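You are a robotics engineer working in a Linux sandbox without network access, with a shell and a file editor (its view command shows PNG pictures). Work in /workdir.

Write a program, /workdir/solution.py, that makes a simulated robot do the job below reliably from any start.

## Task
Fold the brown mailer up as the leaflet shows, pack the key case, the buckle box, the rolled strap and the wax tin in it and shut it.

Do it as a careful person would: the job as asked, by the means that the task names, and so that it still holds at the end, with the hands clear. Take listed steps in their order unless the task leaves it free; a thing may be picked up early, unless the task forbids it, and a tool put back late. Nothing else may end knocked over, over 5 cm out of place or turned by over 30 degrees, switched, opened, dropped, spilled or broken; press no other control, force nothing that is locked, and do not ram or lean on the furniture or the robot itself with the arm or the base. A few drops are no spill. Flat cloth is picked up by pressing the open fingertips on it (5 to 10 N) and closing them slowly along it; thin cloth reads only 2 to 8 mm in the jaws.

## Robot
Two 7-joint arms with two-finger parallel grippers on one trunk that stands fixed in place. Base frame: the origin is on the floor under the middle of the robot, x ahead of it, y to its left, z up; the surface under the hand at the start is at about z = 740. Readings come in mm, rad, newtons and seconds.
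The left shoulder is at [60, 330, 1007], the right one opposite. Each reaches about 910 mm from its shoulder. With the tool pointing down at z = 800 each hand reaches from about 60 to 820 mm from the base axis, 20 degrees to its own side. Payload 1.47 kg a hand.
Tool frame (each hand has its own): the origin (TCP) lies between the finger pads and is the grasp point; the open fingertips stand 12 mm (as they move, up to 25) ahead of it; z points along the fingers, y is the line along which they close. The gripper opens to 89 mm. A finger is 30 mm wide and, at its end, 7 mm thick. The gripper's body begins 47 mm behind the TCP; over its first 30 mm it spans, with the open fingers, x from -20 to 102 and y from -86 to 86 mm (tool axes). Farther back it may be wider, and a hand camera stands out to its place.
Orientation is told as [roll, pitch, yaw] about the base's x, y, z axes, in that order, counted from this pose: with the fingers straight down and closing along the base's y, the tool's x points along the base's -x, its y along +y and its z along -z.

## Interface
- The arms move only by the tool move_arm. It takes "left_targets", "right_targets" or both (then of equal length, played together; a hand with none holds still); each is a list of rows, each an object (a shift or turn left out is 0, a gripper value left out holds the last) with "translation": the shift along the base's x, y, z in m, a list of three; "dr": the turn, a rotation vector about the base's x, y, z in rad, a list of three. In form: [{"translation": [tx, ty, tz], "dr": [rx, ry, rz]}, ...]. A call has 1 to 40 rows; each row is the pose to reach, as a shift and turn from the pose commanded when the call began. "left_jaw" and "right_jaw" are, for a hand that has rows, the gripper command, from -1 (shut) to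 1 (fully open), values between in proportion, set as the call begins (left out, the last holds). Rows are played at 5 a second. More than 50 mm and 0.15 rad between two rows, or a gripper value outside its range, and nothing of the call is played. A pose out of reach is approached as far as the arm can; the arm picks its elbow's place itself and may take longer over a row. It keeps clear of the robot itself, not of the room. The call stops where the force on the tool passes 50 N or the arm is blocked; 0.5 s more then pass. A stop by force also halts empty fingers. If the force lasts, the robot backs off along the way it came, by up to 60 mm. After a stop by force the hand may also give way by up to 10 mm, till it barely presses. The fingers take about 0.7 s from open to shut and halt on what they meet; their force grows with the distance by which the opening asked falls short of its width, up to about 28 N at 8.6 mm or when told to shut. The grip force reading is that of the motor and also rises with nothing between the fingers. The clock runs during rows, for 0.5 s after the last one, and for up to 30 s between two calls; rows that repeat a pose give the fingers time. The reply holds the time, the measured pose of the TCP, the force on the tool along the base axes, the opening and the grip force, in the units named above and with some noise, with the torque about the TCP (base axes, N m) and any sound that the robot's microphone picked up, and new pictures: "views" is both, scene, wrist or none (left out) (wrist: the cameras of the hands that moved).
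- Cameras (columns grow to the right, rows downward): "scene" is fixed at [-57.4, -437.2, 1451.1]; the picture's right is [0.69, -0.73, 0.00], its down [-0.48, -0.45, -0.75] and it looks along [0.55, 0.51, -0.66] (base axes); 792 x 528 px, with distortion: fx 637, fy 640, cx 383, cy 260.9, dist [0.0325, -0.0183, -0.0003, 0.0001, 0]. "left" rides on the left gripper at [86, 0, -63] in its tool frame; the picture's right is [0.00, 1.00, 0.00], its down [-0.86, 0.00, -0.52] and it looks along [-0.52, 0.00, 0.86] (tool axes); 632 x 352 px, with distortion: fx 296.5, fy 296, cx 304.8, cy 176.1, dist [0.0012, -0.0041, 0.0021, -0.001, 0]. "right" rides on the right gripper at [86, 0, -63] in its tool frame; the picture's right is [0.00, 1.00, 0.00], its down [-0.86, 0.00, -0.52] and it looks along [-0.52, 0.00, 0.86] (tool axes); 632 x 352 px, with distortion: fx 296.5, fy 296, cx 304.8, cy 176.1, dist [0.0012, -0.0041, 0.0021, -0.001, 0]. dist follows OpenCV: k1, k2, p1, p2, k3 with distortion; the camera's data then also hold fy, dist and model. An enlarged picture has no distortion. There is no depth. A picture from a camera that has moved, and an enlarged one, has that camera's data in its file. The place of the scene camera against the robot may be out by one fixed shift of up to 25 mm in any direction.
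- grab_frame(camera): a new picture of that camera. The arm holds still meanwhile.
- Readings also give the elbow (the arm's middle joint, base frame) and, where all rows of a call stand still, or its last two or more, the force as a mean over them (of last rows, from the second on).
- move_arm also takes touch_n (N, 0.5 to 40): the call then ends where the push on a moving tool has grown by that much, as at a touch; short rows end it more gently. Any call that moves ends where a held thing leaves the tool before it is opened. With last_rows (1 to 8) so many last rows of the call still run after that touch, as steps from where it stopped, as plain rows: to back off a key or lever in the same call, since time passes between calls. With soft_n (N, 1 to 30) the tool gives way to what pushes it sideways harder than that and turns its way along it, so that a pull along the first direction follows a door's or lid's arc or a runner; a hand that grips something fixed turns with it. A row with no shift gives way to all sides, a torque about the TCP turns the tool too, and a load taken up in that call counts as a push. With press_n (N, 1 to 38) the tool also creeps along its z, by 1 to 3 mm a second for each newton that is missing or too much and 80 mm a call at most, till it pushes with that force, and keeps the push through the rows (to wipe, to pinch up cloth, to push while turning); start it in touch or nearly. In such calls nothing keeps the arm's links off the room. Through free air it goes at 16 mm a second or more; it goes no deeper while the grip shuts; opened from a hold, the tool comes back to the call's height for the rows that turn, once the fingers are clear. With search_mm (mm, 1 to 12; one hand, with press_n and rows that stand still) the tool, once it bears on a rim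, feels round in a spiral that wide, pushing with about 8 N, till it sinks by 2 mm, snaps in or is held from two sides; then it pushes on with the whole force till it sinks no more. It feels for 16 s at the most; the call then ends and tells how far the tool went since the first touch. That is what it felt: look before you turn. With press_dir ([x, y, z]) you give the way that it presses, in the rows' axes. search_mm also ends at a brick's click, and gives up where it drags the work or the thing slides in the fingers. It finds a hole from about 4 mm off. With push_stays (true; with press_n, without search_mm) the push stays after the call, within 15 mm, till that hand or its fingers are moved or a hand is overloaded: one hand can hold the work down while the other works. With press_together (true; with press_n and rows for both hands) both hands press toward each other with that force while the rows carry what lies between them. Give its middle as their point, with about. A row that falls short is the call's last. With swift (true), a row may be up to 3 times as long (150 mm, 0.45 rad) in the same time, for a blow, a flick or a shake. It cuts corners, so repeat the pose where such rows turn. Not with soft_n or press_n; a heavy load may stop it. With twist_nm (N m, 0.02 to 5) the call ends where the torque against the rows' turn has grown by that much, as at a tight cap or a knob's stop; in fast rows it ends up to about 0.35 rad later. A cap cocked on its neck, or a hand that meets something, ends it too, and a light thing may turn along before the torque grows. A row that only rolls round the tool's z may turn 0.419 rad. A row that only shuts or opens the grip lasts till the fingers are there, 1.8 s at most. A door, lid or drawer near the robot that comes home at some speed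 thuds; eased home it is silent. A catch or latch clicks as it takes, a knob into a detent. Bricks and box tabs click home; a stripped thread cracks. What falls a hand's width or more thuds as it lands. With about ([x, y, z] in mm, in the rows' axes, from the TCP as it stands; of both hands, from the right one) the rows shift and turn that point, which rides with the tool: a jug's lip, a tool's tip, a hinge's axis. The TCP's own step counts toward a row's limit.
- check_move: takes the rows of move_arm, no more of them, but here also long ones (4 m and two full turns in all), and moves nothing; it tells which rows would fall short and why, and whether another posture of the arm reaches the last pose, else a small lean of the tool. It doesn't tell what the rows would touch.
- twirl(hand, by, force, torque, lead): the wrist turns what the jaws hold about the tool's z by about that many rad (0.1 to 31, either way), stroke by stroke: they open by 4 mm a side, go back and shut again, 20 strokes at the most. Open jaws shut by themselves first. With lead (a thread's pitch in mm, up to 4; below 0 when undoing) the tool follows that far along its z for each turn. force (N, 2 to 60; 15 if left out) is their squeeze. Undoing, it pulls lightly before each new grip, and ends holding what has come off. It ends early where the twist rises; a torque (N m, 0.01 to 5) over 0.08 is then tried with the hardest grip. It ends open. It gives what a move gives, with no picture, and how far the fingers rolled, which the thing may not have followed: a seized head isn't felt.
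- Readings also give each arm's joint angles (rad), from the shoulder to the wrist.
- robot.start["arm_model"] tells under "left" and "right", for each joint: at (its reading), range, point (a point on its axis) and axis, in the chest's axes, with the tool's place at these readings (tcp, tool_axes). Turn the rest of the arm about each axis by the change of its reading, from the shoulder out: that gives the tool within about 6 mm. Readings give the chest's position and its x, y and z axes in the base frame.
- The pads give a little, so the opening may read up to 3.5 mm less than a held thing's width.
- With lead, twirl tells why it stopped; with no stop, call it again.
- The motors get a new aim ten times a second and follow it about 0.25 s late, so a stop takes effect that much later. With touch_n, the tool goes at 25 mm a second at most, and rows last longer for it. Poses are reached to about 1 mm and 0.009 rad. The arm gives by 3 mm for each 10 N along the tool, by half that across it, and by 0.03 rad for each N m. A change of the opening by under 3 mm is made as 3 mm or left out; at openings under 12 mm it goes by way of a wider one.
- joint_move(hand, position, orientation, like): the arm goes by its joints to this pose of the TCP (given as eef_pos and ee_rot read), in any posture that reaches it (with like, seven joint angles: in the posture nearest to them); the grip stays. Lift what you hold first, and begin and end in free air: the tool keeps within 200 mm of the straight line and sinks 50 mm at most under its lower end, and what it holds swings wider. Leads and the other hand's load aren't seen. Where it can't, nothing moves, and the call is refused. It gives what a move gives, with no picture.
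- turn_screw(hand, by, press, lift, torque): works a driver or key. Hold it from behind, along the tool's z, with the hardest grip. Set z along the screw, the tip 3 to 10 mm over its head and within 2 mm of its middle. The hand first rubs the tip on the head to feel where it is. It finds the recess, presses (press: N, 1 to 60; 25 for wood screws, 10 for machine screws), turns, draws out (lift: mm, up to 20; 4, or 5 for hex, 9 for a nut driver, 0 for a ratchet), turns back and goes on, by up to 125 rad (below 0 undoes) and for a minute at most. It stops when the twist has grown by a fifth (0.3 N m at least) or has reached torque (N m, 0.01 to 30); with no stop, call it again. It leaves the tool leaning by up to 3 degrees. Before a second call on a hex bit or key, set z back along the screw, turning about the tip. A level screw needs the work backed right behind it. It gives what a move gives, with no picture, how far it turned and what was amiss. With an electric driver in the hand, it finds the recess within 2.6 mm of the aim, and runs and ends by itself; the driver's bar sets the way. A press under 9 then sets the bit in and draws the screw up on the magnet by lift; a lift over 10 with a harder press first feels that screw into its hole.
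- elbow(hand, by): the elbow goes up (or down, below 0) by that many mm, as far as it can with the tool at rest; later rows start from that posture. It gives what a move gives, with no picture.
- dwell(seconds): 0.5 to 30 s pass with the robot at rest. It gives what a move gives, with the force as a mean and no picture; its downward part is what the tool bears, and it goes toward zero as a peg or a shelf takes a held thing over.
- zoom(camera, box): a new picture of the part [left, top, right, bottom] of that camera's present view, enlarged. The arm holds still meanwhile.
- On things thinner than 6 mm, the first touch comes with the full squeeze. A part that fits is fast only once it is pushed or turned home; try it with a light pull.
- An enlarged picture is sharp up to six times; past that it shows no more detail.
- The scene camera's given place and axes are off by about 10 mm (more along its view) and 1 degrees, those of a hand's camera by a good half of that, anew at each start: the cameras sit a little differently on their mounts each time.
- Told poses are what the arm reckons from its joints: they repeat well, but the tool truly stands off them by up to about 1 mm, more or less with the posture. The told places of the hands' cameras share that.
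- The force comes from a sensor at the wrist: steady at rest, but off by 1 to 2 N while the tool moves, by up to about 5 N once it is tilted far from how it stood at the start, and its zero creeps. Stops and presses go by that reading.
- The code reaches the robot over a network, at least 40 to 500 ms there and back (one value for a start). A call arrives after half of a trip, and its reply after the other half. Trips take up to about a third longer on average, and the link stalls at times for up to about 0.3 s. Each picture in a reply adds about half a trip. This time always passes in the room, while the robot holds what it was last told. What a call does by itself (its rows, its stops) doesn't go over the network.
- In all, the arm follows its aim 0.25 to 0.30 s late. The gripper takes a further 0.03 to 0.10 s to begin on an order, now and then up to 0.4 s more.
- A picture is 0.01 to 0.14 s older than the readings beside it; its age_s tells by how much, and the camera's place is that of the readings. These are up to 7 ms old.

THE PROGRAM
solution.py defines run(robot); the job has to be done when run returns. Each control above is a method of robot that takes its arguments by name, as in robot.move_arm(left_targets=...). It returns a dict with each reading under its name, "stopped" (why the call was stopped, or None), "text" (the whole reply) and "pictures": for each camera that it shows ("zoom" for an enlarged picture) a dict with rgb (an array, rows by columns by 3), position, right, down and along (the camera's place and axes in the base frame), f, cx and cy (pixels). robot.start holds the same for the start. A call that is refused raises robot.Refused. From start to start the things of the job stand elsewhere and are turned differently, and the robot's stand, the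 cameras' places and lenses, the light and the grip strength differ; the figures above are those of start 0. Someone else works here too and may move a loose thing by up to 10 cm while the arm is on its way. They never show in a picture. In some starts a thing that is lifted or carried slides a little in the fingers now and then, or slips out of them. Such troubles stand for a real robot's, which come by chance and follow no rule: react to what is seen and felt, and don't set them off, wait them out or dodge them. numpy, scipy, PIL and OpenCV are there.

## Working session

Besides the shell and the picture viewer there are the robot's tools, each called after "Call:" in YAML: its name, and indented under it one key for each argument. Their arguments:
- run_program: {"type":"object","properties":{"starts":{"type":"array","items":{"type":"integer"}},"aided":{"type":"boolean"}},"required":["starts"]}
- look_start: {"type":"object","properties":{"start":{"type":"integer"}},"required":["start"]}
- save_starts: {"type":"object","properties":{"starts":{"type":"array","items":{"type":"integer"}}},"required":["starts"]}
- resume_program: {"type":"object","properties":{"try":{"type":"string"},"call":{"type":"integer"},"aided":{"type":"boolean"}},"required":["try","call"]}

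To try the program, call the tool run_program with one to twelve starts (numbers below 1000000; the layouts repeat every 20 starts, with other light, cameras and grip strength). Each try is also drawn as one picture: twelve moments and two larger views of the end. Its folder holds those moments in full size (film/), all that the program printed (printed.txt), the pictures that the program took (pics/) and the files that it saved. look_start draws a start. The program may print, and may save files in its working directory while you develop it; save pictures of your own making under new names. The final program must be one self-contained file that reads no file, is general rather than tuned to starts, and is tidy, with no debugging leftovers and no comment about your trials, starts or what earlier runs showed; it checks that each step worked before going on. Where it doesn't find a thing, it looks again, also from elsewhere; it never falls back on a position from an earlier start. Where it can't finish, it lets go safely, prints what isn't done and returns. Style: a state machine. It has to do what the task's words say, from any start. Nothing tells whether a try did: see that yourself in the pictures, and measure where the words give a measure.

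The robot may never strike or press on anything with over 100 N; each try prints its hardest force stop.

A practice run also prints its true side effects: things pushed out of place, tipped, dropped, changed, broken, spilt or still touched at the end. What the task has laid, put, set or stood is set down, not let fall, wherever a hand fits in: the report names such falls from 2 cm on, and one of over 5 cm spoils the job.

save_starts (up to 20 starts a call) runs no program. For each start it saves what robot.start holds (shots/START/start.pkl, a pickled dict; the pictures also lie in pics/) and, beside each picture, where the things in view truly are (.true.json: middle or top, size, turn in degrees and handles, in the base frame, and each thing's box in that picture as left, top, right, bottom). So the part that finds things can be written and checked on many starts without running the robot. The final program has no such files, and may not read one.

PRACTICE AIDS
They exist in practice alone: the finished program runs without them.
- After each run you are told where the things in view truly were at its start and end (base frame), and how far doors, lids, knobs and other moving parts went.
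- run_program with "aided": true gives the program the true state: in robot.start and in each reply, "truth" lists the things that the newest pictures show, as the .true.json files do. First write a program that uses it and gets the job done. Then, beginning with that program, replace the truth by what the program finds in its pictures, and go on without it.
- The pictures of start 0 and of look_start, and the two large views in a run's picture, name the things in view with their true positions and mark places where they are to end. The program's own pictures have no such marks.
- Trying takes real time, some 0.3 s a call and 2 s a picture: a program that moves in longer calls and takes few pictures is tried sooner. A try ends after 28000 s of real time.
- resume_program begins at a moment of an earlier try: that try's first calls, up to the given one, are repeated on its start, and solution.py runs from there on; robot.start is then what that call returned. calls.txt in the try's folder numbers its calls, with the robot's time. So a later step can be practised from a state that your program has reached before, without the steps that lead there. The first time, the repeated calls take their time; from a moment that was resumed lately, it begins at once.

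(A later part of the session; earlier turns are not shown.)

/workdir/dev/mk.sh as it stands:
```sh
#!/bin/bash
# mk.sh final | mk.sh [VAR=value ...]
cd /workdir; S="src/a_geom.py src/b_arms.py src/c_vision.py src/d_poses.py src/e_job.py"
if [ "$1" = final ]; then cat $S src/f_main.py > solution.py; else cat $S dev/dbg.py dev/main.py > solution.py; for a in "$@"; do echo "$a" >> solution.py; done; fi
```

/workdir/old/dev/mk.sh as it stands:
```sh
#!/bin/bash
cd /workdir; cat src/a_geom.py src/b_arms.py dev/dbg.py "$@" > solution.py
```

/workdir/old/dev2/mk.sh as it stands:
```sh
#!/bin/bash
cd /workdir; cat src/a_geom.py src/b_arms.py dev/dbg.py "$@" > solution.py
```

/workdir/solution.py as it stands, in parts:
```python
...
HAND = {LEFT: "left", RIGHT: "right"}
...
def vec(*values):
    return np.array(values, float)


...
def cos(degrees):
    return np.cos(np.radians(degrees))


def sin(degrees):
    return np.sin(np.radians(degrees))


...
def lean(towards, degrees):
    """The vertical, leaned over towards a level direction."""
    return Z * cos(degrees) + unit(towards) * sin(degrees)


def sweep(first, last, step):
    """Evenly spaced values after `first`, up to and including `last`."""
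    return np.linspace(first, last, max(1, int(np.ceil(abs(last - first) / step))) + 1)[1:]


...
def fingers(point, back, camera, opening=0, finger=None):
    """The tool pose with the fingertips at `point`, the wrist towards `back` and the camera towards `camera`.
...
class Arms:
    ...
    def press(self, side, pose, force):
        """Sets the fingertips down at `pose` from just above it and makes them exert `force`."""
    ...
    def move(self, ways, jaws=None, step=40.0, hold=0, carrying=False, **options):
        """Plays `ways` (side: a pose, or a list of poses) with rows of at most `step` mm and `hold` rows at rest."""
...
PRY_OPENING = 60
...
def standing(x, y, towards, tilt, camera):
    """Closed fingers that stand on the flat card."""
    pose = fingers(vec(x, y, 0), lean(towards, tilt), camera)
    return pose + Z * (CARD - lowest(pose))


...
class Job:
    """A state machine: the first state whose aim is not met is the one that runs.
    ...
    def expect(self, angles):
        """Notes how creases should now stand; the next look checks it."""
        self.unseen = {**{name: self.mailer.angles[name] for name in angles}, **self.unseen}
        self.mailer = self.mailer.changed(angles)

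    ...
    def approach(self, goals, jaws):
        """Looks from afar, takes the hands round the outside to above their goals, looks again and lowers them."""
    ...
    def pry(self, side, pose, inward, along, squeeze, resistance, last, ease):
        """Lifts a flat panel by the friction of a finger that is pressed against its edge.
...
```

```bash
cd /workdir && cat dev/res.py; cat > dev/x2.py <<'EOF'

def at_side_end(side, angle, radius=130.5, tilt=7):
    point = vec(0, side * (103 + radius * cos(angle) + 1.5 * sin(angle)), 1.5 + radius * sin(angle) - 1.5 * cos(angle))
    return fingers(point, lean(side * Y, tilt), -X, PRY_OPENING, side * Y)
def lift_side(self, side):
    arms, edge = self.arms, partial(at_side_end, side)
    floor = standing(-3, side * 55, -side * Y, 10, -side * Y)
    self.approach({side: edge(0) + vec(0, side*8, 12), -side: floor + Z * 14}, {side: PRY_OPENING, -side: 0})
    arms.press(-side, floor, vec(0, 3*side, -32))
    self.expect({HAND[side] + " outer": 17})
    self.pry(side, edge, lambda a: -vec(0,side*cos(a),sin(a)), lambda a: vec(0, -side * sin(a), cos(a)), SQ, 1.3, 42, 0.5)
    arms.move({side: [edge(a,np.interp(a,[14,42],[134,129])) for a in sweep(42, 14, 4)]})
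    arms.move({side: [edge(14,134), edge(14,134) + vec(0, side * 40, 10)], -side: [floor, floor + Z * 30]}, step=25)
Job.lift_side=lift_side
SQ=8
EOF
dev/mk.sh GIVEUP=3 "STOP='roll the left side in'"; python3 dev/res.py 062_start61 'lift the left' 0; cat dev/x2.py >> solution.py; grep -n -i "end edge\|outer edge\|buckl[ei]ng\|buckles" -r old dev/*.py | head
```

```text
# res.py RUN 'state name' [k-th] -> prints call number, appends RESUME to solution.py
import sys,pickle,glob,cv2,numpy as np
run=sorted(glob.glob('/workdir/runs/%s*'%sys.argv[1]))[-1]; D=pickle.load(open(run+'/looks.pkl','rb'))
d=[s for s in D['snaps'] if sys.argv[2] in s['tag']][int(sys.argv[3]) if len(sys.argv)>3 else 0]
d['room']=[np.round(cv2.resize(a,(80,60),interpolation=cv2.INTER_AREA)).astype(int).tolist() for a in D['room']]
open('/workdir/solution.py','a').write('RESUME=%r\n'%d); print(run.split('/')[-1],'call',d['n'],d['tag'])
062_start61 call 187 lift the left side
```

```bash
cd /workdir && ls && wc -l src/*.py && cat dev/x2.py && cat dev/mk.sh
```

```text
dev
fake
old
pics
runs
shots
solution.py
src
start0
  179 src/a_geom.py
  189 src/b_arms.py
  350 src/c_vision.py
  186 src/d_poses.py
  646 src/e_job.py
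    4 src/f_main.py
 1554 total

def at_side_end(side, angle, radius=130.5, tilt=7):
    point = vec(0, side * (103 + radius * cos(angle) + 1.5 * sin(angle)), 1.5 + radius * sin(angle) - 1.5 * cos(angle))
    return fingers(point, lean(side * Y, tilt), -X, PRY_OPENING, side * Y)
def lift_side(self, side):
    arms, edge = self.arms, partial(at_side_end, side)
    floor = standing(-3, side * 55, -side * Y, 10, -side * Y)
    self.approach({side: edge(0) + vec(0, side*8, 12), -side: floor + Z * 14}, {side: PRY_OPENING, -side: 0})
    arms.press(-side, floor, vec(0, 3*side, -32))
    self.expect({HAND[side] + " outer": 17})
    self.pry(side, edge, lambda a: -vec(0,side*cos(a),sin(a)), lambda a: vec(0, -side * sin(a), cos(a)), SQ, 1.3, 42, 0.5)
    arms.move({side: [edge(a,np.interp(a,[14,42],[134,129])) for a in sweep(42, 14, 4)]})
    arms.move({side: [edge(14,134), edge(14,134) + vec(0, side * 40, 10)], -side: [floor, floor + Z * 30]}, step=25)
Job.lift_side=lift_side
SQ=8
#!/bin/bash
# mk.sh final | mk.sh [VAR=value ...]
cd /workdir; S="src/a_geom.py src/b_arms.py src/c_vision.py src/d_poses.py src/e_job.py"
if [ "$1" = final ]; then cat $S src/f_main.py > solution.py; else cat $S dev/dbg.py dev/main.py > solution.py; for a in "$@"; do echo "$a" >> solution.py; done; fi
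```

```bash
cd /workdir && cat src/e_job.py
```

```text
# ---------------------------------------------------------------- the job


class Job:
    """A state machine: the first state whose aim is not met is the one that runs.

    Each state looks before it touches anything. If the mailer is not as the last state should have left it, or
    something does not feel right, the hands withdraw, the mailer is measured anew and the states take it from there.
    """

    TRIES = 4

    def __init__(self, robot):
        self.robot, self.arms = robot, Arms(robot)
        self.mounts = {name: np.zeros(6) for name in HAND.values()}
        self.mailer = self.room = None
        self.places = {}  # the place chosen for each station
        self.unseen = {}  # the former angle of each crease that was folded since the last look
        self.goods, self.packed, self.held = {}, set(), None
        self.board = vec(470, -210)
        self.checked = set()

    def states(self):
        """name: (what it does, whether its aim is met)"""
        def over(least, *creases):
            return self.mailer is not None and all(self.mailer.angles[name] > least for name in creases)

        def at(station):
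            place = self.places.get(id(station))
            return place is not None and (abs(self.mailer.place - place) < (25, 25, 5)).all()

        formed, winged = over(85, "left inner", "right inner"), over(80, "left wing", "right wing") and over(30, "lid")
        states = {
            "survey the table": (self.survey, self.room is not None),
            "place the blank": (self.drag, at(FOR_WALLS) or over(6, "back")),
            "raise the back wall": (self.back_wall, over(60, "back")),
            "raise the front wall": (self.front_wall, over(75, "front")),
            "place it for the sides": (partial(self.shift, FOR_SIDES), at(FOR_SIDES) or formed)}
        for side, name in HAND.items():
            states[f"fold the {name} ears in"] = partial(self.ears, side), over(60, name + " front ear", name + " back ear")
        for side, name in HAND.items():
            states[f"lift the {name} side"] = partial(self.lift_side, side), over(9, name + " outer")
        for side, name in HAND.items():
            states[f"roll the {name} side in"] = partial(self.roll_side, side), over(85, name + " inner")
            if side == LEFT:
                states["tip the lid back"] = self.tip_lid, not over(2, "lid") or "goods" in self.checked
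        states["place it for packing"] = partial(self.shift, FOR_LID), at(FOR_LID) or winged
        for name in GOODS:
            states[f"pack the {name}"] = partial(self.pack, name), name in self.packed
        states.update({
            "check the goods": (self.check_goods, "goods" in self.checked),
            "fold the wings in": (self.wings, winged),
            "fold the tuck": (self.crease_tuck, over(35, "tuck")),
            "shut the lid": (self.shut, over(85, "lid") and "lid" in self.checked),
            "check the box": (self.check_box, "box" in self.checked)})
        return states

    def undone(self):
        return [name for name, (_, met) in self.states().items() if not met]

    def run(self):
        tries, lost = Counter(), False
        while (undone := self.undone()) and max(tries.values(), default=0) < self.TRIES:
            state = "recover" if lost else undone[0]
            try:
                (self.recover if lost else self.states()[state][0])()
                tries[state] += state in self.undone()
                lost = False
            except (Trouble, self.robot.Refused) as trouble:
                print(f"{state}: {trouble}")
                tries[state] += 1
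                lost = True
        if undone:
            self.withdraw()
            print("Not done: " + ", ".join(undone))

    # ------------------------------------------------------------ looking

    def view(self, name):
        picture = self.robot.grab_frame(camera=name)["pictures"][name]
        view = View(name, picture, self.mounts.get(name, np.zeros(6)))
        if self.room is not None:
            view.kind[(view.kind > 0) & ~self.room.behind(view)] = 0  # other things are brown, too
        if "wax tin" in self.packed:
            tin = self.mailer.frame(rims(GOODS["wax tin"]) * 1.4 + vec(*GOODS["wax tin"].spot[:2], 0))
            view.kind[(view.kind < 0) & (view.cover([view.outline(tin)]) > 0)] = 0  # it is as green as the table
        return view

    def views(self):
        return [self.view(name) for name in self.mounts]

    def adopt(self, mailer):
        self.mailer = mailer
        self.arms.reframe(mailer.frame)

    def expect(self, angles):
        """Notes how creases should now stand; the next look checks it."""
        self.unseen = {**{name: self.mailer.angles[name] for name in angles}, **self.unseen}
        self.mailer = self.mailer.changed(angles)

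    def look(self, views):
        """Measures the mailer, and checks that it has the shape expected."""
        mailer, unsure = fit(self.mailer, views)
        if unsure > 2 or mailer.misfit(views) > 0.04:
            raise Trouble("the mailer is not as expected")
        for name, former in self.unseen.items():
            if mailer.changed({name: former}).overlap(views) > mailer.overlap(views) + 300:
                raise Trouble(f"the {name} crease did not fold")
        self.unseen = {}
        self.adopt(mailer)

    def look_from(self, side, pose):
        self.arms.swing_to(side, pose, pose)
        self.arms.dwell(0.5)
        return self.view(HAND[side])

    def step_aside(self, *sides):
        """Takes hands up and out to their sides, unless they are high up there already."""
        aims = {side: aim for side, aim in self.arms.aim.items() if side in sides and min(aim.p[2], 2 * side * aim.p[1]) < 260}
        if aims:
            self.arms.move({side: [above(aim), aside(side, aim)] for side, aim in aims.items()})

    def overview(self):
        """What the hands see from their posts."""
        self.step_aside(*HAND)
        return [self.look_from(side, post(side)) for side in HAND]

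    def survey(self):
        """Finds the blank, sets the hands' cameras true on its outline and maps the free table."""
        scene = [self.view("scene")]
        middle = find_blank(scene + self.views()).frame(vec(60, 0, 0))
        self.arms.reframe(level_pose(np.clip(middle[0], 440, 520), np.clip(middle[1], 150, 240), TABLE, 15))
        views = [self.look_from(side, post(side)) for side in HAND]
        for side in HAND:
            views.append(self.look_from(side, viewing(np.zeros(3), lean(side * Y, 12), X, 400)))
            views.append(self.look_from(side, viewing(np.zeros(3), lean(side * Y, 8), -side * Y, 440)))
            self.arms.swing_to(side, post(side), post(side))
        mounts = dict(self.mounts)
        mailer, unsure = fit(find_blank(views[:2]), views, mounts, (14, 12, 5, 2))
        if unsure > 2 or mailer.misfit(views) > 0.04:
            raise Trouble("the blank was not found")
        self.mounts, self.room = mounts, Room(views, mailer)
        self.adopt(mailer)

    def measure(self):
        """Measures the mailer's place and shape anew, from both posts."""
        views = self.overview()
        mailer = max((search(self.mailer.moved(self.mailer.place + (x, y, 0)), views, 16)
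                      for x, y in ((0, 0), (70, 0), (-70, 0), (0, 70), (0, -70))), key=lambda m: m.overlap(views))
        for _ in range(2):
            for name in PANELS:
                if name in self.unseen:
                    now = mailer.angles[name]
                    mailer = max((mailer.changed({name: angle}) for angle in (now, *np.arange(-20, 96, 4))),
                                 key=lambda m: m.overlap(views) + 60 * (m.angles[name] == now))
            mailer = search(mailer, views, 4)
        mailer, unsure = fit(mailer, views)
        if unsure > 2 or mailer.misfit(views) > 0.08:
            raise Trouble("the mailer was not found")
        self.unseen = {}
        self.adopt(mailer)

    def withdraw(self):
        """Lets go and draws both hands back and up."""
        arms = self.arms
        arms.move({side: arms.pose(side) for side in HAND}, step=5, hold=1)
        if self.held:
            self.set_down(arms.aim[RIGHT].p[2] - 20)
        for side in HAND:
            if 1.5 < arms.opening(side) < 25:
                arms.open(side, arms.opening(side) + 12)
        back = {side: aim - aim.R[:, 2] * 45 for side, aim in arms.aim.items() if aim.p[2] < 260}
        if back:
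            arms.move(back, step=15)
            arms.move({side: above(pose, 180) for side, pose in back.items()})

    def recover(self):
        if self.mailer is not None:
            self.withdraw()
            self.measure()

    def approach(self, goals, jaws):
        """Looks from afar, takes the hands round the outside to above their goals, looks again and lowers them."""
        arms, views = self.arms, self.overview()
        self.look(views)
        for side, goal in goals.items():
            arms.swing_to(side, aside(side, goal), goal)
        arms.move({side: above(goal) for side, goal in goals.items()}, jaws, hold=1)
        self.look(views + self.views())
        arms.move(goals)

    # ------------------------------------------------------------ moving the mailer

    def goal_frame(self, station):
        """Chooses the mailer's place at a station, and gives the way there in its present frame."""
        place = self.places[id(station)] = self.room.choose(self.mailer.place, station)
        goal = self.mailer.frame.inverse() @ self.mailer.moved(place).frame
        return place, [Pose().towards(goal, part) for part in sweep(0, 1, 0.1)]

    def drag(self):
        """Slides the flat blank along with a fingertip in each of two opposite notches."""
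        arms = self.arms
        self.approach({side: in_notch(side, 8, 15) for side in HAND}, {LEFT: 0, RIGHT: 0})
        place, way = self.goal_frame(FOR_WALLS)
        arms.move({side: [in_notch(side, 8, -1), in_notch(side, 0.5, -1)] for side in HAND}, step=5, hold=1)
        arms.move({side: [frame @ in_notch(side, 0.5, -1) for frame in way] for side in HAND}, step=15, hold=1)
        self.adopt(self.mailer.moved(place))
        arms.move({side: [in_notch(side, 6, 2), in_notch(side, 6, 60)] for side in HAND}, step=20)

    def shift(self, station):
        """Slides the mailer along by its front wall."""
        arms, grip = self.arms, fingers(vec(-64.5, 30, 30), lean(-X, 1), -Y)
        self.approach({RIGHT: grip + Z * 55}, {RIGHT: 34})
        place, way = self.goal_frame(station)
        arms.move({RIGHT: grip}, step=15, hold=1)
        arms.grip([RIGHT], 1.5, 5)
        arms.move({RIGHT: [frame @ grip for frame in way]}, step=10, hold=1)
        self.adopt(self.mailer.moved(place))
        arms.open(RIGHT, 24)
        arms.move({RIGHT: grip + Z * 70})

    # ------------------------------------------------------------ folding

    def pry(self, side, pose, inward, along, squeeze, resistance, last, ease):
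        """Lifts a flat panel by the friction of a finger that is pressed against its edge.

        `pose`, `inward` and `along` give, for each angle, the finger's pose, the way it presses and the way it goes.
        """
        arms, off, extra, done = self.arms, pose(0) - inward(0) * 8, 0, 0

        def wanted(angle):
            return squeeze * np.interp(angle, [18, 40], [1, ease])

        def pushing(angle, down=0):
            force = (wanted(angle) + extra) * inward(angle) + resistance * min(angle / 15, 1) * along(angle)
            return arms.bearing(side, pose(angle) + sunk, force - Z * down)

        def felt(angle):
            return (free - arms.force(side)) @ inward(angle)

        arms.move({side: [off + Z * 10, off + Z * 2]}, step=8, hold=3)
        free = arms.force(side)
        arms.move({side: off - Z * 2}, step=1, hold=3)
        sunk = Z * (arms.pose(side).p[2] - off.p[2])  # where the table really is
        arms.move({side: [off.towards(pose(0), 0.3) + sunk - Z, pushing(0, 2.5), pushing(0, 1)]}, step=4, hold=3)
        for _ in range(4):
            if abs(squeeze - felt(0)) < 0.1 * squeeze:
                break
            extra += np.clip(1.3 * (squeeze - felt(0)), -4, 5)
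            arms.move({side: pushing(0, 1)}, step=4, hold=3)
        for stop in sorted({3, 7, 13, 22, 33, last}):
            arms.move({side: [pushing(angle) for angle in sweep(done, stop, 1 if stop < 10 else 2)]}, hold=3)
            if felt(stop) < 1.2:
                raise Trouble("the finger slipped off the edge")
            extra, done = extra + np.clip(wanted(stop) - felt(stop), -2, 3), stop
        arms.dwell(3)

    def back_wall(self):
        """Pries the lid and the back wall up, then bends the wall past upright so that it stays."""
        arms, edge = self.arms, folded("lid", self.mailer.angles)(vec(235, 0, 0))
        angle = np.degrees(np.arctan2(edge[2], edge[0] - 64))
        floor, flap = standing(-35, 0, vec(-1, -0.3, 0), 25, vec(0.3, 1, 0)), standing(-15, -198, -Y, 15, X)
        start = at_wing_edge(0, 180) + Z * 10 if angle < 3 else behind_lid(angle, 190)
        self.approach({LEFT: start, RIGHT: floor + Z * 14}, {LEFT: PRY_OPENING, RIGHT: 0})
        arms.press(RIGHT, floor, vec(2, 0, -28))
        self.expect({"back": 74, "lid": 6})
        if angle < 3:
            self.pry(LEFT, at_wing_edge, lambda a: -vec(cos(a), 0.3, sin(a)), lambda a: vec(-sin(a), 0, cos(a)),
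                     8, 1.5, 33, 0.8)
            angle = 8
            arms.move({LEFT: [at_wing_edge(a, np.interp(a, [8, 16, 30], [182, 172, 170])) for a in sweep(33, angle, 3)]
                       + [behind_lid(angle, 190)]}, hold=1)
        arms.move({LEFT: behind_lid(angle, 172)}, step=6, hold=1)
        arms.move({LEFT: [behind_lid(a) for a in sweep(angle, 106, 3)]}, hold=10)
        arms.move({LEFT: [behind_lid(a) for a in sweep(106, 38, 6)]})
        arms.move({RIGHT: [floor, floor + Z * 20, floor + vec(-20, -198, 20), flap + Z * 20]}, step=30)
        arms.press(RIGHT, flap, -Z * 28)
        arms.move({LEFT: [behind_lid(a) for a in sweep(38, 138, 3.2)]}, hold=1)
        arms.dwell(5)
        arms.move({LEFT: [behind_lid(a) for a in sweep(138, 60, 6)]}, hold=1)
        arms.move({LEFT: [behind_lid(60), behind_lid(60) + vec(0, 130, 30)], RIGHT: [flap, flap + Z * 60]})

    def front_wall(self):
        """Pries the front wall up, pushes it upright and then presses it far over so that it stays."""
        arms, angle = self.arms, self.mailer.angles["front"]
        floor, flap = standing(8, 84, Y, 33, Y), standing(24, 150, Y, 25, Y)
        first = max(angle - 8, 16)

        def pushing(a, share=1):
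            force = vec(np.interp(a, [0, 90, 125], [0, 4, 2]), 0, np.interp(a, [0, 90, 125], [4.5, 0, -4]))
            return arms.bearing(RIGHT, at_front_edge(a, 62, np.interp(a, [20, 100], [13, 10]), 20), share * force)

        def pressing(a, share=1):
            way = unit(vec(sin(a), 0, cos(a) - np.interp(a, [90, 140], [0, 0.6])))
< truncated lines 296-381 >
...88.5, "back": 88.5, name + " front ear": 90, name + " back ear": 90})

    def square_walls(self, side):
        """Draws the front and back walls upright by the ears of one side, so that the other side can roll over."""
        arms = self.arms
        arms.move({side: [on_floor(side) + Z * height for height in (0, 5, 85)]}, step=25)
        for wall, first, force in (("front", 84, 3), ("back", 70, 6)):
            tip = partial(over_ear, side, wall)
            arms.move({side: [tip(first, 25), tip(first, 3)]}, step=25, hold=1)
            arms.move({side: [arms.bearing(side, tip(a), -Z * np.interp(a - first, [0, 4], [0, force]))
                              for a in sweep(first, 87.5, 1.5)]}, hold=3)
            if wall == "front":
                arms.move({side: [tip(88, 3), tip(88, 30)]}, step=15)

    def tip_lid(self):
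        """Bends the lid backwards until it rests clear of the box's opening."""
        arms, wall, angle = self.arms, on_side_wall(LEFT), self.mailer.angles["lid"] + 10
        self.approach({LEFT: wall + Z * 14, RIGHT: before_lid(angle)}, {LEFT: 0, RIGHT: 0})
        arms.press(LEFT, wall, -Z * 20)
        self.expect({"lid": -6})
        arms.move({RIGHT: [before_lid(a) for a in sweep(angle, -27, 2.5)]}, hold=10)
        arms.move({RIGHT: [before_lid(a) for a in sweep(-27, 12, 4)]})
        arms.move({LEFT: [wall, wall + Z * 10, wall + Z * 60]}, step=20)

    # ------------------------------------------------------------ packing

    def find_goods(self, name):
        """Looks down on the board, and on its surroundings if need be, until this thing is found."""
        near = self.goods.pop(name).p[:2] if name in self.goods else self.board
        self.arms.open(RIGHT, 89)
        for shift in ((0, 0), (110, 0), (-110, 0), (0, 170), (0, -120)):
            spot = np.clip(near + shift, (310, -350), (640, 120))
            pose = viewing(vec(*spot, TABLE) + X * 30, lean(-X, 8), -X, 380)
            view = self.look_from(RIGHT, self.arms.frame.inverse() @ pose)
            found = {other: find_good(GOODS[other], view, spot) for other in GOODS if other not in self.packed}
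            self.goods.update({other: pose for other, pose in found.items() if pose})
            if found[name]:
                return
        raise Trouble(f"the {name} is not to be seen")

    def grip_yaw(self, name):
        """The thing's yaw, of those that it looks the same at, that suits the wrist and leaves the fingers room."""
        good, pose = GOODS[name], self.goods[name]
        best = np.degrees(np.arctan2(pose.p[1] + 330, pose.p[0] - 60)) - 112
        if good.length != good.width:
            return best + (pose.yaw - best + 90) % 180 - 90
        others = [self.goods[other](rims(GOODS[other])).mean(0) for other in self.goods.keys() - self.packed - {name}]
        tips = both_sides([(0, good.width / 2 + 18)])

        def room(yaw):
            ends = level_pose(*pose.p, yaw)([(x, y, 10) for x, y in tips])
            return min([60, *(np.linalg.norm(ends - other, axis=1).min() for other in others)]) + yaw / 100

        return max(best + np.arange(-75, 76, 15), key=room)

    def pick(self, name):
        """Grips a thing and lifts it a little. Returns its place in the mailer's frame (x, y, z, yaw)."""
        arms, good, grip = self.arms, GOODS[name], on_good(GOODS[name])

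        def place():
            return vec(*arms.frame.inverse()(self.goods[name].p), self.grip_yaw(name) - arms.frame.yaw)

        for attempt in range(3):
            if attempt:
                self.find_goods(name)
            pose = level_pose(*place()) @ grip
            arms.swing_to(RIGHT, pose + Z * 130, pose)
            views = []
            for height in (90, 32):
                arms.move({RIGHT: level_pose(*place()) @ grip + Z * height}, {RIGHT: good.width + 20}, hold=2)
                views.append(self.view("right"))
                pose, share = place_good(good, views, self.goods[name])
                if share < 0.7:
                    break
                self.goods[name] = pose
            else:
                break
        else:
            raise Trouble(f"the {name} is not where it was seen")
        pose = level_pose(*place()) @ grip
        arms.move({RIGHT: pose + Z * 28}, hold=1)
        arms.move({RIGHT: pose}, step=5, hold=1, touch_n=6)
        if arms.pose(RIGHT).p[2] > pose.p[2] + 6:
            raise Trouble(f"the fingers came down on the {name}")
        arms.grip([RIGHT], good.width - 4, good.width + 3)
        self.held = name
        self.carry([pose + Z * 30], 10)
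        return place()

    def carry(self, way, step):
        self.arms.move({RIGHT: way}, step=step, hold=2, carrying=True)
        name = self.held
        if self.arms.opening(RIGHT) < GOODS[name].width - 4 or "held thing left" in (self.arms.last["stopped"] or ""):
            self.held = None
            del self.goods[name]
            self.board = tool_pose(self.arms.last, RIGHT).p[:2]
            raise Trouble(f"the {name} slipped out")

    def set_down(self, depth, shove=0):
        """Lowers what is held until it touches, by `depth` at the most, slides it along X and lets go of it."""
        arms = self.arms
        arms.move({RIGHT: arms.aim[RIGHT] - Z * depth}, step=max(1.5, depth / 30), touch_n=3, carrying=True)
        rest = arms.pose(RIGHT) + vec(shove, 0, 0.5)
        if shove:
            arms.move({RIGHT: [rest - X * shove, rest]}, step=2, hold=1)
        arms.move({RIGHT: rest}, {RIGHT: GOODS[self.held].width + 5}, hold=3)
        self.held = None
        arms.move({RIGHT: [rest + Z * 25, rest + Z * 90]}, step=15)

    def bring(self, name):
        """Takes a thing into the box, allowing for how far it has slid in the fingers."""
        arms, good, grip = self.arms, GOODS[name], on_good(GOODS[name])
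        start = self.pick(name)
        x, y, yaw = good.spot
        wait = vec(min(x, 0), -200, 80, yaw)
        self.carry([level_pose(*(start + (wait - start) * part + vec(0, 0, 30 * (1 - part), 0))) @ grip
                    for part in sweep(0, 1, 0.25)], 25)
        self.look(self.views())
        self.carry([level_pose(x, y, 84, yaw) @ grip], 25)
        held, share = fit_good(good, [self.view("right")], arms.frame @ arms.pose(RIGHT) @ grip.inverse(), (4, 0, 4, 0))
        slide = (arms.frame.inverse()(held.p) - vec(x, y, 84)) * (share > 0.5)
        self.carry([level_pose(*(vec(x, y, height) - slide), yaw) @ grip for height in (84, CARD + 10)], 25)
        self.set_down(16, good.end[0] - x)
        self.goods[name] = arms.frame @ level_pose(good.end[0], y, CARD, yaw)

    def pack(self, name):
        arms, good = self.arms, GOODS[name]
        self.step_aside(*HAND)
        arms.swing_to(LEFT, post(LEFT), post(LEFT))
        if name not in self.goods:
            self.find_goods(name)
        if (abs(arms.frame.inverse()(self.goods[name].p)[:2]) > (64, 100)).any():  # unless it has fallen in
            self.bring(name)
        self.packed.add(name)
        if good.end[1] != good.spot[1]:
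            self.push(name)

    def push(self, name):
        """Pushes a thing towards its side of the box."""
        arms, good, high = self.arms, GOODS[name], vec(-30, 0, 130)
        end, way = good.end[1], np.sign(good.end[1])
        start = partial(beside_good, good, arms.frame.inverse()(self.goods[name].p)[1] - way * 6)
        arms.move({RIGHT: [Pose(high, arms.aim[RIGHT].R), Pose(high, start(0).R), start(32)]}, {RIGHT: 16}, hold=1)
        arms.move({RIGHT: start(6)}, step=4, touch_n=5)
        if arms.pose(RIGHT).p[2] > start(12).p[2]:
            raise Trouble(f"the fingers found no room beside the {name}")
        arms.move({RIGHT: beside_good(good, end, 6)}, step=4, hold=2)
        arms.move({RIGHT: [beside_good(good, end - way * 5, height) for height in (6, 100)]}, step=25)
        self.goods[name] = arms.frame @ level_pose(*good.end, CARD, 0)

    def check_goods(self):
        """Looks into the box: each thing must be seen on its floor."""
        arms = self.arms
        over = fingers(vec(-12, 12, 125), Z, Y)
        arms.move({RIGHT: [Pose((-30, 0, 135), arms.aim[RIGHT].R), Pose((-30, 0, 135), over.R), over]}, {RIGHT: 0}, hold=2)
        view = self.view("right")
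        for name, good in GOODS.items():
            if fit_good(good, [view], self.goods[name], (8, 8, 0, 4))[1] < 0.3:
                self.packed.remove(name)
                del self.goods[name]
        if len(self.packed) == len(GOODS):
            self.checked.add("goods")

    # ------------------------------------------------------------ shutting

    def wings(self):
        """Folds both wings, steers them into the box and presses the lid down far enough to keep them there."""
        arms, off = self.arms, -100 * sin(self.mailer.angles["lid"]) * X
        self.approach({side: on_wing(side, 0, 0, 15, 50) + off for side in HAND}, {LEFT: 40, RIGHT: 40})
        arms.move({side: on_wing(side, 0, 0, 15) + off for side in HAND}, step=20, hold=1)
        arms.move({side: on_wing(side, 0, 0, 15) for side in HAND}, step=5, hold=1)
        arms.grip(HAND, 1.5, 5)
        self.expect({"lid": 51, "left wing": 88, "right wing": 88})
        down = 3 * Z  # keeps the box on the table, or the goods would creep forwards
        arms.move({side: [on_wing(side, a, 0, 15) - down * min(1, a / 10) for a in sweep(0, 100, 5)] for side in HAND}, hold=2)
        for side in HAND:
            arms.open(side, 12)
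            arms.move({side: on_wing(side, 100)}, hold=1)
            arms.grip([side], 1.5, 5)
        arms.move({side: [on_wing(side, 100, a) - down * min(1.3, a / 6) for a in sweep(0, 45, 3)] for side in HAND}, hold=2)
        arms.move({side: [on_wing(side, a, 45) - Z for a in sweep(100, 91, 3)] for side in HAND}, hold=1)
        for side in HAND:
            clear = on_wing(side, 90, 45, 2, 28)
            arms.move({side: on_wing(side, 91, 45)}, {side: 14}, hold=3)
            arms.move({side: [clear, clear + side * Y * 70, fingers(vec(-10, side * 190, 170), Z, X)]}, step=15, hold=1)
            if side == LEFT:
                over = on_lid(42, 95, 30, 35)
                arms.move({LEFT: [over + vec(0, 130, 20), over, on_lid(42, 95, 30, 5)]}, {LEFT: 0}, step=20)
                arms.move({LEFT: [on_lid(a, 95, 30) for a in (43, 45)]}, step=3, hold=2)
        arms.move({LEFT: [on_lid(a, 67 / sin(a), 30) for a in sweep(45, 72, 1.5)]}, hold=5)
        arms.move({LEFT: [on_lid(a, 67 / sin(a), 30) for a in sweep(72, 42, 3)] + [on_lid(42, 100, 30, 35)]}, hold=2)

    def brace(self, right):
        """Sets the left hand against the back of the box, while the right one goes to a pose beside it."""
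        arms = self.arms
        if np.linalg.norm(arms.aim[LEFT].p - behind_box().p) > 10:
            arms.move({LEFT: Pose(behind_box(30).p + Z * 120, arms.aim[LEFT].R)}, {LEFT: 56})
            arms.swing_to(LEFT, behind_box(25) + Z * 110, behind_box())
            arms.swing_to(RIGHT, *right)
            self.look(self.views())
            arms.move({LEFT: [behind_box(12) + Z * 60, behind_box(12)]}, step=20, hold=1)
            arms.move({LEFT: behind_box(-3)}, step=3, hold=2)
            self.adopt(self.mailer.moved((*self.mailer.frame(-3 * X)[:2], self.mailer.place[2])))
        else:
            arms.swing_to(RIGHT, *right)
            self.look(self.views())

    def braced(self, force):
        return self.arms.bearing(LEFT, behind_box(), -X * force)

    def crease_tuck(self):
        """Pinches the tuck and twists it over, pushing it towards the lid so that the lid stays where it is."""
        arms, lid = self.arms, 46

        def pinch(angle, force):
            return arms.bearing(RIGHT, on_tuck(lid, angle), force * vec(sin(lid), 0, -cos(lid)))

        self.brace((on_tuck(lid, 0, 130), on_tuck(lid, 45)))
        arms.move({RIGHT: [on_tuck(lid, 0, 45), on_tuck(lid, 0)]}, {RIGHT: 50}, step=15, hold=1)
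        arms.grip([RIGHT], 1.5, 5)
        self.expect({"tuck": 52})
        arms.move({RIGHT: pinch(0, 6), LEFT: self.braced(6 * sin(lid))}, step=2, hold=3)
        arms.move({RIGHT: [pinch(a, 6) for a in sweep(0, 96, 3)]}, hold=3)
        arms.dwell(3)
        back = [(a, np.interp(a, [52, 75], [0, 6])) for a in sweep(96, 52, 4)]
        arms.move({RIGHT: [pinch(a, force) for a, force in back],
                   LEFT: [self.braced(force * sin(lid)) for _, force in back]}, hold=2)
        arms.move({RIGHT: on_tuck(lid, 52)}, {RIGHT: 24}, hold=4)
        arms.move({RIGHT: [on_tuck(lid, 52, 45), on_tuck(lid, 52, 130)]}, step=20)
        self.mailer = self.mailer.changed({"lid": lid})

    def shut(self):
        """Bends the tuck under, steers it in behind the front wall and presses the lid home."""
        arms = self.arms
        keys = np.array([(44, 50, 44, 0), (52, 66, 43, 1), (55, 85, 41, 3), (56, 112, 38, 4.5), (63, 112, 36, 4.5),
                         (71, 104, 33, 4), (75, 101, 29, 4)])  # lid, tuck, radius of the fingertip on the tuck, force
        first = astride_tuck(*keys[0, :3])
        self.brace((first + vec(0, -150, 60), astride_tuck(58, 90, 40)))
        arms.move({RIGHT: [first + Z * 40, first + Z * 5]}, {RIGHT: 54}, step=25)
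        self.expect({"lid": 90, "tuck": 89})
        for start, end in zip(keys, keys[1:]):
            way = [start + (end - start) * part for part in sweep(0, 1, 3 / (abs(end - start) @ (2, 1, 0, 0)))]
            arms.move({RIGHT: [arms.bearing(RIGHT, astride_tuck(lid, tuck, radius),
                                            force * lid_panel("tuck", lid, tuck).R[:, 2])
                               for lid, tuck, radius, force in way],
                       LEFT: [self.braced(max(0, -force * cos(lid + tuck) - 2)) for lid, tuck, _, force in way]}, hold=2)
        last = lid_panel("lid", keys[-1, 0]).inverse() @ astride_tuck(*keys[-1, :3])
        rear = last(vec(0, -27 * np.sign(last.R[0, 1]), tip_reach(54)))
        way = [fingers(lid_panel("lid", lid)(rear), lean(X, tilt), -Y, 54, X) for lid, tilt in ((75, 0), (76, 10), (83, 8))]
        arms.move({LEFT: [behind_box(10), behind_box(10) + Z * 90, behind_box(10) + vec(-60, 240, 120)]}, step=25)
        arms.move({RIGHT: way}, step=3, hold=2)
        arms.move({RIGHT: way[-1] + Z * 60}, step=8)
        arms.move({RIGHT: [on_lid(68, 108, -20, 25), on_lid(68, 108, -20, 3)]}, {RIGHT: 0}, step=20)
        arms.move({RIGHT: [on_lid(a, 108, -20) for a in (*sweep(68, 86, 2), *sweep(86, 93, 0.5))]}, hold=4)
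        if (gap := arms.pose(RIGHT).p[2] - on_lid(90, 108, -20).p[2]) > 2:
            raise Trouble(f"the lid stays {gap:.0f} mm open")
        arms.move({RIGHT: [on_lid(90, 108, -20, gap) for gap in (10, 80)]}, step=15)
        self.checked.add("lid")

    def check_box(self):
        """Stands back, gives the lid time to spring open if it will, and measures it."""
        self.withdraw()
        self.arms.dwell(5)
        self.measure()
        if self.mailer.angles["lid"] > 85:
            self.checked.add("box")
```

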